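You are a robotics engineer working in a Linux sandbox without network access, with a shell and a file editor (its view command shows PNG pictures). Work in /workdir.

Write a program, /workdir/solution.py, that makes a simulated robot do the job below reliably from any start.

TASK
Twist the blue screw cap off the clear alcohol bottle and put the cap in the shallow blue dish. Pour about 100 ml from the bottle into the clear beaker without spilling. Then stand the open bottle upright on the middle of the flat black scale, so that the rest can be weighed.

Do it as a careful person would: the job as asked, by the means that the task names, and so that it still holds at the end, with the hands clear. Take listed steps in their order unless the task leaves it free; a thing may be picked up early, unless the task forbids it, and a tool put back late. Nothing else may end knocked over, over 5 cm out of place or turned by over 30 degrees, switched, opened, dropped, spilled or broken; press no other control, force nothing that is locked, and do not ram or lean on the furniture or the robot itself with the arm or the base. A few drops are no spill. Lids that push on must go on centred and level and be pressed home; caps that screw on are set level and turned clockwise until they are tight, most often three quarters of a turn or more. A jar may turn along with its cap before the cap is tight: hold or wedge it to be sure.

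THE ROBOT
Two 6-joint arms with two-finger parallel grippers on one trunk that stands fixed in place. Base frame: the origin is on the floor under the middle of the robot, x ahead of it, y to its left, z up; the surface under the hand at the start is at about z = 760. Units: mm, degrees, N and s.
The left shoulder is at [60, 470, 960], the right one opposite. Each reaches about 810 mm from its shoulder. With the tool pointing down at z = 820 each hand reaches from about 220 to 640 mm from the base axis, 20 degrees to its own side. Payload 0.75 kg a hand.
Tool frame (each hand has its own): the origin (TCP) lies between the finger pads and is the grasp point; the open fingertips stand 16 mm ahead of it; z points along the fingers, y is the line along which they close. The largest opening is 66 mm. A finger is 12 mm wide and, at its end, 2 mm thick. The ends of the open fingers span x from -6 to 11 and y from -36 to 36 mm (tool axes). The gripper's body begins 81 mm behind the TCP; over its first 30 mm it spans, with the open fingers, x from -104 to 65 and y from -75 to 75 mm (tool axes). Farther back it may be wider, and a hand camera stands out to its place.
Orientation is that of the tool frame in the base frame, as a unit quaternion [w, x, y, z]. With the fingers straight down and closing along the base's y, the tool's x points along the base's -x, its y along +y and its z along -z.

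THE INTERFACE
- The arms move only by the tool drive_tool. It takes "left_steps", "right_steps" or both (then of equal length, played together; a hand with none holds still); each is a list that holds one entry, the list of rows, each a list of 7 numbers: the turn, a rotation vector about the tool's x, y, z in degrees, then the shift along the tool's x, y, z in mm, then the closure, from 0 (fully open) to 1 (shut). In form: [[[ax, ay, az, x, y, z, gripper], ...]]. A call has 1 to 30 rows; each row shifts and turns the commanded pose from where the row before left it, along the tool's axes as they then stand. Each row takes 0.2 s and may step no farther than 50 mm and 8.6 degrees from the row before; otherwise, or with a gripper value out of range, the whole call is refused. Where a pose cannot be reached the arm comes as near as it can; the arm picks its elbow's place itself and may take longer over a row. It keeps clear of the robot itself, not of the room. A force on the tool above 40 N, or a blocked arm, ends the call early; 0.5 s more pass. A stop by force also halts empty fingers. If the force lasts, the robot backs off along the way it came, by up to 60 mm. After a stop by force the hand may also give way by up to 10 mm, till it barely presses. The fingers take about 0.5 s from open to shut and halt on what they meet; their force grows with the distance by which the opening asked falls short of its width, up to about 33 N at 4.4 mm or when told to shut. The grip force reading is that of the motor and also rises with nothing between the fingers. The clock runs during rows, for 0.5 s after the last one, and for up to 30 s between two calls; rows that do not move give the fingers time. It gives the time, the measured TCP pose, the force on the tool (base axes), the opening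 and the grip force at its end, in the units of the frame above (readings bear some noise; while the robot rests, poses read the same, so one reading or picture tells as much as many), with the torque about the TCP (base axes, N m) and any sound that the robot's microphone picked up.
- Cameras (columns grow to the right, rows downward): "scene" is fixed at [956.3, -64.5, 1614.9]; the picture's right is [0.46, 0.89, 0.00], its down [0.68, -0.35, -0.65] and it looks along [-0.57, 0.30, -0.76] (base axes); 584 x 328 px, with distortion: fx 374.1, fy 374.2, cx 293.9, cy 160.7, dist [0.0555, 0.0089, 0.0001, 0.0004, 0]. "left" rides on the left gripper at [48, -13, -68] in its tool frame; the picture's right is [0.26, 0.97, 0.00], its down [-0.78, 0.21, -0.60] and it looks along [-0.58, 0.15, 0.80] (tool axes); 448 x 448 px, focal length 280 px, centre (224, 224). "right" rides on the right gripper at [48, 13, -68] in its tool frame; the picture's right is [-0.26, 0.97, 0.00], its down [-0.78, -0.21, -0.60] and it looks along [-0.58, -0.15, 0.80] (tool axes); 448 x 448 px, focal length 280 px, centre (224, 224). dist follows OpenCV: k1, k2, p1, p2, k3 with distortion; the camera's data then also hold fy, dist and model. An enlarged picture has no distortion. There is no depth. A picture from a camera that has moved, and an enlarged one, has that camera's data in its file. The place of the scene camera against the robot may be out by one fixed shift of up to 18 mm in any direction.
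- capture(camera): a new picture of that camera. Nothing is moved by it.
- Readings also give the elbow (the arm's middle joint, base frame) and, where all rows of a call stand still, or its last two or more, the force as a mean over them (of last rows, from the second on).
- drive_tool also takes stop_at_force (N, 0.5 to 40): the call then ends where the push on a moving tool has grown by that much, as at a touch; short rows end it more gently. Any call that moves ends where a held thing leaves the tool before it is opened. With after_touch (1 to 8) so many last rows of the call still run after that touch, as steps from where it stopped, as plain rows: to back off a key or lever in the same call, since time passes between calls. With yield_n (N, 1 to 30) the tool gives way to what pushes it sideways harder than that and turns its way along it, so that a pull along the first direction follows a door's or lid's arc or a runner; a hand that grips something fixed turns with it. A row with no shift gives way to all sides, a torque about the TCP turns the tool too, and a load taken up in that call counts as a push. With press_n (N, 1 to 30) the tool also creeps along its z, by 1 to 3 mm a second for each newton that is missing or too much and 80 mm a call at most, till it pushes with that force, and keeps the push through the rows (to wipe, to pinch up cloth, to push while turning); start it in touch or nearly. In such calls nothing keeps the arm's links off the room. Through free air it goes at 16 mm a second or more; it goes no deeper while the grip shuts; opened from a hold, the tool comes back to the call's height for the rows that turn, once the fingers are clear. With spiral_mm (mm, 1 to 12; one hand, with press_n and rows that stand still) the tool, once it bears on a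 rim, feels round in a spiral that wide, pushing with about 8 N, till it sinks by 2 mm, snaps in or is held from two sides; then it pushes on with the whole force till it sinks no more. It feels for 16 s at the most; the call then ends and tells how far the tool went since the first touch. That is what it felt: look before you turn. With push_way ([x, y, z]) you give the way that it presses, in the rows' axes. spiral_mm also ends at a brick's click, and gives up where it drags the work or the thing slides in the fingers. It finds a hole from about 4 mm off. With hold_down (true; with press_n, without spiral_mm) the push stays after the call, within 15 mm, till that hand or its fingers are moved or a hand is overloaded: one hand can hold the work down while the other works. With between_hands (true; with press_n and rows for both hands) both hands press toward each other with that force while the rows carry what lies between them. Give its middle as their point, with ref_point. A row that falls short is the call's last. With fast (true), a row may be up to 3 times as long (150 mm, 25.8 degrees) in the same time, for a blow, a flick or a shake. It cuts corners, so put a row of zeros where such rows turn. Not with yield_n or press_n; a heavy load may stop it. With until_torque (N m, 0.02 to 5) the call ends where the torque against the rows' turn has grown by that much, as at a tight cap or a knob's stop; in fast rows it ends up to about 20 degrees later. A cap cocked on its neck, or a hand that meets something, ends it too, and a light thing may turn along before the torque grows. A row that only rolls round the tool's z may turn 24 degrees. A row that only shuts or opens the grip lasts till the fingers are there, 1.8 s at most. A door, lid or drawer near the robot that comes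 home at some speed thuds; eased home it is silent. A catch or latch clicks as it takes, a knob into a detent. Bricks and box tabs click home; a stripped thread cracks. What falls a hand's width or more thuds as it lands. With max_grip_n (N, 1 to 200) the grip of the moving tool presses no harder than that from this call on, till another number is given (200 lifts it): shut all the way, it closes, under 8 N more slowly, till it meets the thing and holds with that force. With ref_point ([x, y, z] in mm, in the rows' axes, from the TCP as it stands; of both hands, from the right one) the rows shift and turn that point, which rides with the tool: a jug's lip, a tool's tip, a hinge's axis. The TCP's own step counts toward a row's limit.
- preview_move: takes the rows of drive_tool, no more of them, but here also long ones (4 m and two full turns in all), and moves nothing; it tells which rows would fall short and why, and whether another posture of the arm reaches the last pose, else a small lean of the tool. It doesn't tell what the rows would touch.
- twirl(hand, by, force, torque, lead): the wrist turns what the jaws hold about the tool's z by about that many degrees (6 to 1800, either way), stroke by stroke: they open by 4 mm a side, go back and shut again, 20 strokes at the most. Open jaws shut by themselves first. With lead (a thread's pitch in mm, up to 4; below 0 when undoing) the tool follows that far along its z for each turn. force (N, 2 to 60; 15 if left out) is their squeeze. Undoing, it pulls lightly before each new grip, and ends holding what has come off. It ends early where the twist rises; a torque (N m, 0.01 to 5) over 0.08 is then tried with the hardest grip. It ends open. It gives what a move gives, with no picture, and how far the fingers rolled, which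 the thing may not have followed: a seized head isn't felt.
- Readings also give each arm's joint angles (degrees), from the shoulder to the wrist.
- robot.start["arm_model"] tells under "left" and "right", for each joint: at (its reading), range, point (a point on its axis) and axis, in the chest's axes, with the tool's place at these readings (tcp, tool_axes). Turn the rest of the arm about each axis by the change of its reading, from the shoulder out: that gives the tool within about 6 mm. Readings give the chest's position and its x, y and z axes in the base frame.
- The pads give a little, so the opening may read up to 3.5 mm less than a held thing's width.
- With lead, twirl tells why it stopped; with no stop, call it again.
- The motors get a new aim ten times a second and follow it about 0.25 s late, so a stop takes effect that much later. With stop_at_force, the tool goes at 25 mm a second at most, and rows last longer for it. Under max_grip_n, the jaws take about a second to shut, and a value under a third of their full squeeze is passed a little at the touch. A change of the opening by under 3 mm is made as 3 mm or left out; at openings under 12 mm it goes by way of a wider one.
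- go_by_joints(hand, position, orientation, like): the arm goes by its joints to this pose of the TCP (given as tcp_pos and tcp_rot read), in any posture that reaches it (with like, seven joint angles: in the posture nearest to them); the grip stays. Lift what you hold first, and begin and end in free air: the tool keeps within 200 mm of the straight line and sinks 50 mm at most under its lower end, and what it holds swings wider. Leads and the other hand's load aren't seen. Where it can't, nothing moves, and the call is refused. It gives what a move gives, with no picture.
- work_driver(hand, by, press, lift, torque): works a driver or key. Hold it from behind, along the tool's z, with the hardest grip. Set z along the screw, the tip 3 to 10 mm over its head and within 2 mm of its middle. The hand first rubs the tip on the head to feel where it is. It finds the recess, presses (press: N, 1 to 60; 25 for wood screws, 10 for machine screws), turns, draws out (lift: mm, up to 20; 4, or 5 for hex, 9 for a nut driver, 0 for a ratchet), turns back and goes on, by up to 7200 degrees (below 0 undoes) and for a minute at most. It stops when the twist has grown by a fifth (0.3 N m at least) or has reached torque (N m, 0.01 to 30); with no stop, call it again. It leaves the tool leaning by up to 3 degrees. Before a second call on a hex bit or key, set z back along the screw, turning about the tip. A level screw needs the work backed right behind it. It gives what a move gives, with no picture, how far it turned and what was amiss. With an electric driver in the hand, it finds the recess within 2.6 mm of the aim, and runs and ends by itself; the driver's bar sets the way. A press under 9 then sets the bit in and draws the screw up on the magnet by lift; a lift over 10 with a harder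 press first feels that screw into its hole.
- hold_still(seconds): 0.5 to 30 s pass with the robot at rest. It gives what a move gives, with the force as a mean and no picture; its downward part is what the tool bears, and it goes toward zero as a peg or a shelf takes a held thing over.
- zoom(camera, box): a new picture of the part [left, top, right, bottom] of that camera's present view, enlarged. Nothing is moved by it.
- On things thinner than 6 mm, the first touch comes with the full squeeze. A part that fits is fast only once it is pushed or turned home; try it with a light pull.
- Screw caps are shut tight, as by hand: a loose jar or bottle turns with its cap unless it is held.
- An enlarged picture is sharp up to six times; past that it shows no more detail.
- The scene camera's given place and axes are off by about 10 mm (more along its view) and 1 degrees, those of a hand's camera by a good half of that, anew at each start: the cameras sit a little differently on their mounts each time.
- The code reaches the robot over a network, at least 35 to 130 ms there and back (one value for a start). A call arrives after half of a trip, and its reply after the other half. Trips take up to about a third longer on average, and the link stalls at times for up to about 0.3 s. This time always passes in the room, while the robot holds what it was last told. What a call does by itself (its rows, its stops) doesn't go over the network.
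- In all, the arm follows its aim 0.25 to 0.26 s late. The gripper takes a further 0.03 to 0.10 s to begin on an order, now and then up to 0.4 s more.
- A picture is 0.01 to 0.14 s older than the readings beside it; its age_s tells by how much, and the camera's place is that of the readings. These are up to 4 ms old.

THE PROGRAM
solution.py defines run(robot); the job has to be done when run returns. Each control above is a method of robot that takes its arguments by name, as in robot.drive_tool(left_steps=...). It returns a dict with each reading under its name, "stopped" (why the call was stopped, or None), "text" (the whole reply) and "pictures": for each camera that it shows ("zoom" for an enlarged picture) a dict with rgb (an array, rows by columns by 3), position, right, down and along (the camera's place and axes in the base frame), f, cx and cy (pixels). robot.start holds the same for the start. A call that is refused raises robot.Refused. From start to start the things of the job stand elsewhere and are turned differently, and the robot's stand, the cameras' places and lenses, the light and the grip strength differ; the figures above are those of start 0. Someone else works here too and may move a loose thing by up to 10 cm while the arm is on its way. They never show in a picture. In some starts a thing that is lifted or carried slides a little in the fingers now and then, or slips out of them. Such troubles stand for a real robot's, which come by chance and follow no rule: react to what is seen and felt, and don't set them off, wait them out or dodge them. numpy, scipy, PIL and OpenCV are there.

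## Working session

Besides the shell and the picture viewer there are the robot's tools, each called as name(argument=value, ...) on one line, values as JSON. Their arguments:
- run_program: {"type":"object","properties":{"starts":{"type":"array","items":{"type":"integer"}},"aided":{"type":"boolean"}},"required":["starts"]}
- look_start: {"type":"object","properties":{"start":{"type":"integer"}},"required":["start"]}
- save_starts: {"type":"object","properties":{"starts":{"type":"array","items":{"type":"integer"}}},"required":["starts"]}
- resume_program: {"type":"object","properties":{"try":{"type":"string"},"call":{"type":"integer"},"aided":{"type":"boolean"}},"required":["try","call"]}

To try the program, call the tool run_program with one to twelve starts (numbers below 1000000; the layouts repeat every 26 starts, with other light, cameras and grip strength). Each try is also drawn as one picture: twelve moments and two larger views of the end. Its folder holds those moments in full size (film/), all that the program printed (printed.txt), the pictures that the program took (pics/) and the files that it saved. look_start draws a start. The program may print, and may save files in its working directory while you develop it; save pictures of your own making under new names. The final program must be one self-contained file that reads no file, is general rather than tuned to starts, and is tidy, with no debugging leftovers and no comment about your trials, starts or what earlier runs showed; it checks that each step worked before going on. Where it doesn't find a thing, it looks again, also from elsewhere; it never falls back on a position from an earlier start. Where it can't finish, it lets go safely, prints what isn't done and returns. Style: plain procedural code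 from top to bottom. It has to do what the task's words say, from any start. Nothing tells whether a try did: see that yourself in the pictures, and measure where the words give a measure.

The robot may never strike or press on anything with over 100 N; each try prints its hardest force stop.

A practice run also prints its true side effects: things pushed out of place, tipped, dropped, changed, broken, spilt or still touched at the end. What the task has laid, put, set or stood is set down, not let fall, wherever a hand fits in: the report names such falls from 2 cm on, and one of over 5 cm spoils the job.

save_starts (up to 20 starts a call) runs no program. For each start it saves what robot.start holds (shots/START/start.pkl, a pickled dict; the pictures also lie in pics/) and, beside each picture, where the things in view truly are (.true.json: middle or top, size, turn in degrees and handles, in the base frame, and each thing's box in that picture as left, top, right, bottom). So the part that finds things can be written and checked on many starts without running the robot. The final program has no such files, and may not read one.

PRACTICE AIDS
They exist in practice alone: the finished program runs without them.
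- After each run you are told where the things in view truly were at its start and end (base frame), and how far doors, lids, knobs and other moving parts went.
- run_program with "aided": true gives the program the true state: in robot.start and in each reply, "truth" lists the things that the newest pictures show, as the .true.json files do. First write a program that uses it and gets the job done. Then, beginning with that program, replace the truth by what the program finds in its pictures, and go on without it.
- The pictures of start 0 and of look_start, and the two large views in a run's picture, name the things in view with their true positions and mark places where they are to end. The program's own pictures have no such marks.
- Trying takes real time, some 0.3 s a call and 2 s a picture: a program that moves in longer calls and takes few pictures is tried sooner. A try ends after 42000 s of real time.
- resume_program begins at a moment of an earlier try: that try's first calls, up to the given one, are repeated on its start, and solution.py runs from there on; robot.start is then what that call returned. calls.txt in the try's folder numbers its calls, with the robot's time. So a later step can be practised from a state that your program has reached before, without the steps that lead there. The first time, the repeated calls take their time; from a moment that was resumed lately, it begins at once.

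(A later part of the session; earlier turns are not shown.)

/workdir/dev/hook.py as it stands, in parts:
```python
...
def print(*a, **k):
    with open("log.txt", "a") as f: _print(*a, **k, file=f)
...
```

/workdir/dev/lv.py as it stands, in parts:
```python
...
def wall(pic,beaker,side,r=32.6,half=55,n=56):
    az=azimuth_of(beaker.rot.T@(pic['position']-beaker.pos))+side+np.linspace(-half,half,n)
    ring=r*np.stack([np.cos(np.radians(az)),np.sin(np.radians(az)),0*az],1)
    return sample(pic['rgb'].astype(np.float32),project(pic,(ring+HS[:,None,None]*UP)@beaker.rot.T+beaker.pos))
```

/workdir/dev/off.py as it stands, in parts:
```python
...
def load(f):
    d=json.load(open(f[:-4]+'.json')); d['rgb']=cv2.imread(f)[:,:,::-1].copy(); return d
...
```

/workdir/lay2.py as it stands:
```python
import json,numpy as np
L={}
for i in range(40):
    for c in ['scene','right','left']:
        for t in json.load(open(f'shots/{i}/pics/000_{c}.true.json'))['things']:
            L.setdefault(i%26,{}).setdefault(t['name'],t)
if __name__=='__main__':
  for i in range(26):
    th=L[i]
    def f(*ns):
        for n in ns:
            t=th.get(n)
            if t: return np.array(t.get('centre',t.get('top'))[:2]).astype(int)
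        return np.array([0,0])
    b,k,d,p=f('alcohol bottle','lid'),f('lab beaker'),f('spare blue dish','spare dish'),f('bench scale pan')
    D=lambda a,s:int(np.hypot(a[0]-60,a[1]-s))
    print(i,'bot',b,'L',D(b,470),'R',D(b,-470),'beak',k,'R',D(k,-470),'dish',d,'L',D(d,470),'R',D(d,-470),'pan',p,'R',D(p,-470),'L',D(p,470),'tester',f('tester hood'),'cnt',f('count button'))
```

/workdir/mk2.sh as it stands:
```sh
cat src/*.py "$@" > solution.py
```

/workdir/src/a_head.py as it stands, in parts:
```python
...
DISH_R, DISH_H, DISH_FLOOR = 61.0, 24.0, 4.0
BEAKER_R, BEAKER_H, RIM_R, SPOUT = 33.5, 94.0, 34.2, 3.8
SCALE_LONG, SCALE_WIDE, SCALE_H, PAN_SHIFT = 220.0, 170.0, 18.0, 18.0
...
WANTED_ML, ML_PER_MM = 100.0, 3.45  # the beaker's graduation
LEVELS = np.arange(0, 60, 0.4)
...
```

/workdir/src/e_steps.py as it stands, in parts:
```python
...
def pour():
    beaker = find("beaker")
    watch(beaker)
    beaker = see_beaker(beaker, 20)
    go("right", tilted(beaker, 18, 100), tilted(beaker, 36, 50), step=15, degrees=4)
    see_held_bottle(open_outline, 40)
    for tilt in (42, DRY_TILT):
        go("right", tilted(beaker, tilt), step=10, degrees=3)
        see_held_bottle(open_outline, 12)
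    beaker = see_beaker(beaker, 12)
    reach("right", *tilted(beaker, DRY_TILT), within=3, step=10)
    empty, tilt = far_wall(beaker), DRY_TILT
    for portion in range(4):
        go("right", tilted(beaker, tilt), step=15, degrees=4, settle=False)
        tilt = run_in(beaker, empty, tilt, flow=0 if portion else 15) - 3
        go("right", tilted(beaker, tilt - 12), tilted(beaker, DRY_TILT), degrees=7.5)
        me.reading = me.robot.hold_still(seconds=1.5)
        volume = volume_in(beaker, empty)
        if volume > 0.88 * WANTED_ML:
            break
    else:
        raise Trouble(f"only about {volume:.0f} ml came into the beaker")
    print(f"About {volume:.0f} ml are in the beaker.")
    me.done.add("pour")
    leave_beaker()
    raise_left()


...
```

View /tmp/m1.png

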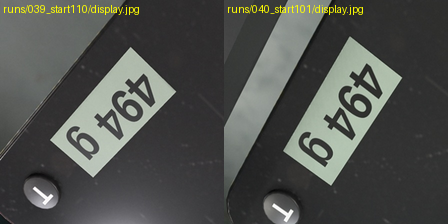

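View /tmp/m.png

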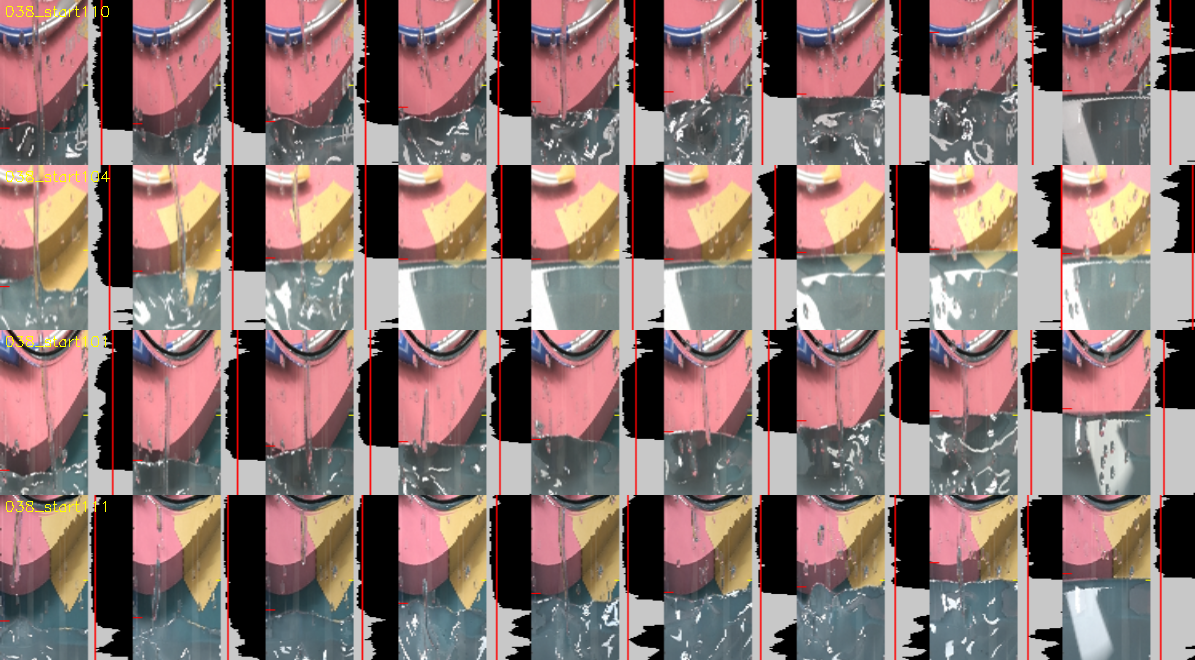

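```bash
cd /workdir; cat > dev/walls3.py <<'EOF'
exec(open('/workdir/dev/off.py').read())
import pickle
for r in sys.argv[1:]:
    W=pickle.load(open(r+'/walls.pkl','rb')); e=W[0][1].astype(np.float32)
    print(r, e[80:100].mean((0,1)), e[125:].mean((0,1)))
    for t,w in W[-8:]:
        w=w.astype(np.float32); print(f"{t:.1f}", *[np.median(w[a:b]-e[a:b],axis=(0,1)) for a,b in ((85,100),(100,115),(125,150))])
EOF
python3 dev/walls3.py runs/038_start110 runs/038_start104
```

```text
runs/038_start110 [225.2 130.5 140.2] [219.6 144.4 151.1]
198.8 [-21. -12. -13.] [-8. -6. -8.] [-20. -12. -13.]
200.1 [-11.  -6.  -7.] [-1. -1. -2.] [-9. -5. -6.]
201.2 [-25. -14. -15.] [-10.  -7.  -9.] [-22. -13. -14.]
202.4 [-26. -14. -15.] [-9. -7. -9.] [-23. -14. -15.]
203.7 [-19. -10. -11.] [-7. -5. -6.] [-15.  -9. -10.]
204.9 [-24. -13. -14.] [-9. -6. -8.] [-20. -12. -13.]
206.2 [-28. -16. -17.] [-10.  -6.  -9.] [-24. -15. -16.]
211.0 [-39. -21. -23.] [-15. -11. -14.] [-34. -21. -22.]
runs/038_start104 [214.9 168.3 132.1] [231.1 175.5 164.5]
186.9 [ 0. -4. -2.] [ 0. -3. -2.] [ 0. -1.  0.]
188.1 [ 0. -3. -2.] [ 0. -3. -1.] [0. 0. 0.]
192.4 [ 0. -5. -3.] [ 0. -5. -3.] [-1. -3. -3.]
194.5 [ 0. -3. -2.] [ 0. -3. -2.] [ 0. -1. -1.]
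195.4 [ -4. -12.  -9.] [ -4. -13.  -9.] [-2. -9. -9.]
196.3 [ 0. -3. -1.] [ 0. -3. -1.] [ 0. -1.  0.]
197.4 [ 1. 12. 13.] [ 0. 12. 13.] [ 0. 15. 14.]
201.8 [ 1. 12. 12.] [ 0. 11. 11.] [ 1. 13. 13.]
```

```bash
cd /workdir; cat > dev/walls4.py <<'EOF'
exec(open('/workdir/dev/off.py').read())
import pickle
def lv(wall,empty,mode):
    dry=LEVELS>40
    if mode==0:
        gain = np.median(wall[dry].sum(2) / (empty[dry].sum(2) + 1)); d=wall/gain-empty
    else:
        gain = np.median(wall[dry][...,1] / (empty[dry][...,1] + 1)); d=np.minimum(wall,255*gain)-np.minimum(empty*gain,255)
        if mode==2:
            g=np.clip(np.median(wall[...,1]/(empty[...,1]+1),axis=1),gain-.05,gain+.05)[:,None,None]
            d=np.minimum(wall,255*g)-np.minimum(empty*g,255)
    change = np.linalg.norm(cv2.GaussianBlur(d, (0, 0), 1.5), axis=2)
    least = np.percentile(change, 20, axis=1)
    thr=2 * np.percentile(least[dry], 30) + 1.5
    wet = np.clip(least / thr - 1, -0.4, 0.8)
    return max(LEVELS[np.argmax(np.cumsum(wet))] - 1.9,0)*3.45,thr
for r in sys.argv[1:]:
    W=pickle.load(open(r+'/walls.pkl','rb')); e=W[0][1].astype(np.float32)
    if len(W)<5: continue
    o=[[lv(w.astype(np.float32),e,m) for t,w in W[1:]] for m in (0,1,2)]
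    v=np.array(o)[...,0]; first=max(np.argmax(v.max(0)>0),0)
    if np.abs(v-v[0]).max()>8:
        for m in range(3): print(r[5:] if m==0 else ' '*12,' '.join(f"{x:3.0f}" for x in v[m][first:]),f"thr {np.array(o)[m,:,1].max():.0f}")
    else: print(r[5:],'same')
EOF
python3 dev/walls4.py $(ls -d runs/03[3478]_start*/walls.pkl | xargs -n1 dirname)
```

```text
033_start12  40  47  69  71  89  91  94 100 109 105 thr 4
              40  47  78  71  89  90  94  98 105 105 thr 4
              40  47  69  71  89  91  93  97 107 105 thr 4
033_start19 same
033_start8  14  29  53  75  78  97  94 thr 3
               6  24  51  75  76  94  94 thr 6
               4  25  50  71  76  93  94 thr 6
033_start9 same
034_start100  27  71  46  86 120 126 thr 8
              17  71  42  83 120 126 thr 8
              24  71  54  83 120 125 thr 8
034_start105  20  29  39  64 104 114 thr 5
              16  24  39  62 104 114 thr 6
              13   0  40  62 104 114 thr 6
034_start106 same
034_start108 same
034_start109  28  29  78  78  78  79  78  79  78  78  78  78  78 101 114 114 114 114 114 114 114 114 114 114 114 114 130 130 130 130 130 130 130 130 130 130 130 130 thr 20
              28  29  78  78  78  78  78  78  78  78  78  78  78 101 114 114 114 114 114 114 114 114 114 114 114 114 130 130 130 130 130 130 130 130 130 130 130 130 thr 25
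              29  28  78  78  78  78  78  76  76  78  78  76  78  86 114 114 114 112 114 112 112 112 112 112 112 114 130 129 191 129 129 129 129 129 129 129 129 129 thr 30
037_start102 same
037_start103   9  22  35  57  58  65  67  72  90  97 thr 6
               7  22  35  43  57  65  65  71  90  97 thr 7
              10  22  51  57  58  67  65  71  90  97 thr 7
037_start107 same
037_start109 same
038_start100  28  24  28  47  47  46  68  76  85  96  94 thr 6
              28  24  27  47  47  46  64  76  85  93  90 thr 8
              28  24  27  39  47  47  64  76  85  93  90 thr 8
038_start101 same
038_start104  43  28  38  46  47  67  83  82  82  82  90  94  89 thr 18
               0  28  39  45  49  67  83  82  82  82  90  96  90 thr 7
               0  31  40  49  58  67  83  83  82  82  90  96  89 thr 7
038_start105  17  27  27  33  45  62  73  76  83  97  94 thr 6
              13  27  27  33  45  62  73  76  83  97  94 thr 6
              28  31  27  33  51  61  73  76  83  97  94 thr 7
038_start108 same
038_start110  11  13  20  16  39  45  47  65  72  85  82 159  86 thr 8
              13  18  21  17  47  45  51  64  71  82  82 167  86 thr 6
              21  17  18  14  39  40  49  56  62  79  80  86  86 thr 7
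038_start111  40  42  46  56  64  76  78  85 115 101 thr 5
              36  33  35  49  64  76  78  86  97  97 thr 5
              36  35  35  53  72  76  78  87  96  97 thr 5
038_start112  18   7  21  25  39  67  64  65  72  93  94 thr 5
              17   0  21  22  38  71  64  65  71  94  94 thr 6
              18   0  21  21  47  54  64  65  72  89  94 thr 6
```

```bash
cd /workdir; python3 - <<'EOF'
def sub(f, a, b):
    s = open(f).read(); assert s.count(a) == 1, (f, a, s.count(a)); open(f, 'w').write(s.replace(a, b))
E='src/e_steps.py'
sub(E, """    gain = np.median(wall[dry].sum(2) / (empty[dry].sum(2) + 1))
    change = np.linalg.norm(cv2.GaussianBlur(wall / gain - empty, (0, 0), 1.5), axis=2)
    least = np.percentile(change, 20, axis=1)
    wet = np.clip(least / (2 * np.percentile(least[dry], 30) + 1.5) - 1, -0.4, 0.8)
    level = LEVELS[np.argmax(np.cumsum(wet))] - 0.6
    return ML_PER_MM * level if level > 4 else 0.0
""", """    gain = np.median(wall[..., 1] / (empty[..., 1] + 1), axis=1)  # exposure and shadows, row by row
    gain = np.clip(gain, np.median(gain[dry]) - 0.05, np.median(gain[dry]) + 0.05)[:, None, None]
    change = cv2.GaussianBlur(np.minimum(wall, 255 * gain) - np.minimum(empty * gain, 255), (0, 0), 1.5)
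    least = np.percentile(np.linalg.norm(change, axis=2), 20, axis=1)
    wet = np.clip(least / (2 * np.percentile(least[dry], 30) + 1.5) - 1, -0.4, 0.8)
    depth = LEVELS[np.argmax(np.cumsum(wet))] - BEAKER_FLOOR
    return ML_PER_MM * depth if depth > 3 else 0.0
""")
sub(E, "0.88 * WANTED_ML", "0.9 * WANTED_ML")
sub('src/a_head.py', "BEAKER_R, BEAKER_H, RIM_R, SPOUT = 33.5, 94.0, 34.2, 3.8", "BEAKER_R, BEAKER_H, BEAKER_FLOOR, RIM_R, SPOUT = 33.5, 94.0, 1.9, 34.2, 3.8")
EOF
sh mk2.sh dev/hook.py; python3 -c "import solution"; for r in runs/03[3478]_start*; do echo -n "$r "; grep -o 'alco\[[^]]*\]' $r/log.txt | head -1 | tr '\n' ' '; grep 'grip1' $r/log.txt | head -1 | grep -o 'alco\[[^]]*\]'; done | awk '{print}' | sed 's/runs\///; s/alco//g' | paste - - 
```

```text
033_start12 [405  62 854] [405  62 854]	033_start19 [402  31 854] [401  31 854]
033_start8 [509 212 854] [509 213 854]	033_start9 [535 191 854] [535 191 854]
034_start100 [386 121 854] [386 121 854]	034_start101 [403 154 854] [403 153 854]
034_start102 [379 171 854] [379 171 854]	034_start103 [371 143 854] [371 143 854]
034_start104 [525 174 854] [525 174 854]	034_start105 [362 189 854] [361 188 855]
034_start106 [530 127 854] [530 127 854]	034_start107 [476  35 854] [476  35 854]
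034_start108 [392 100 854] [392 100 854]	034_start109 [475 120 854] [475 120 854]
034_start110 [474 195 854] [474 195 854]	034_start111 [409 237 854] [408 236 854]
037_start102 [379 171 854] [379 171 854]	037_start103 [371 143 854] [370 142 854]
037_start107 [476  35 854] [476  35 854]	037_start109 [475 120 854] [475 121 854]
038_start100 [386 121 854] [386 121 854]	038_start101 [403 154 854] [403 154 854]
038_start104 [525 174 854] [525 173 854]	038_start105 [362 189 854] [362 189 854]
038_start108 [392 100 854] [392 100 854]	038_start110 [474 195 854] [474 195 854]
038_start111 [409 237 854] [408 236 854]	038_start112 [509 212 854] [509 212 854]
```

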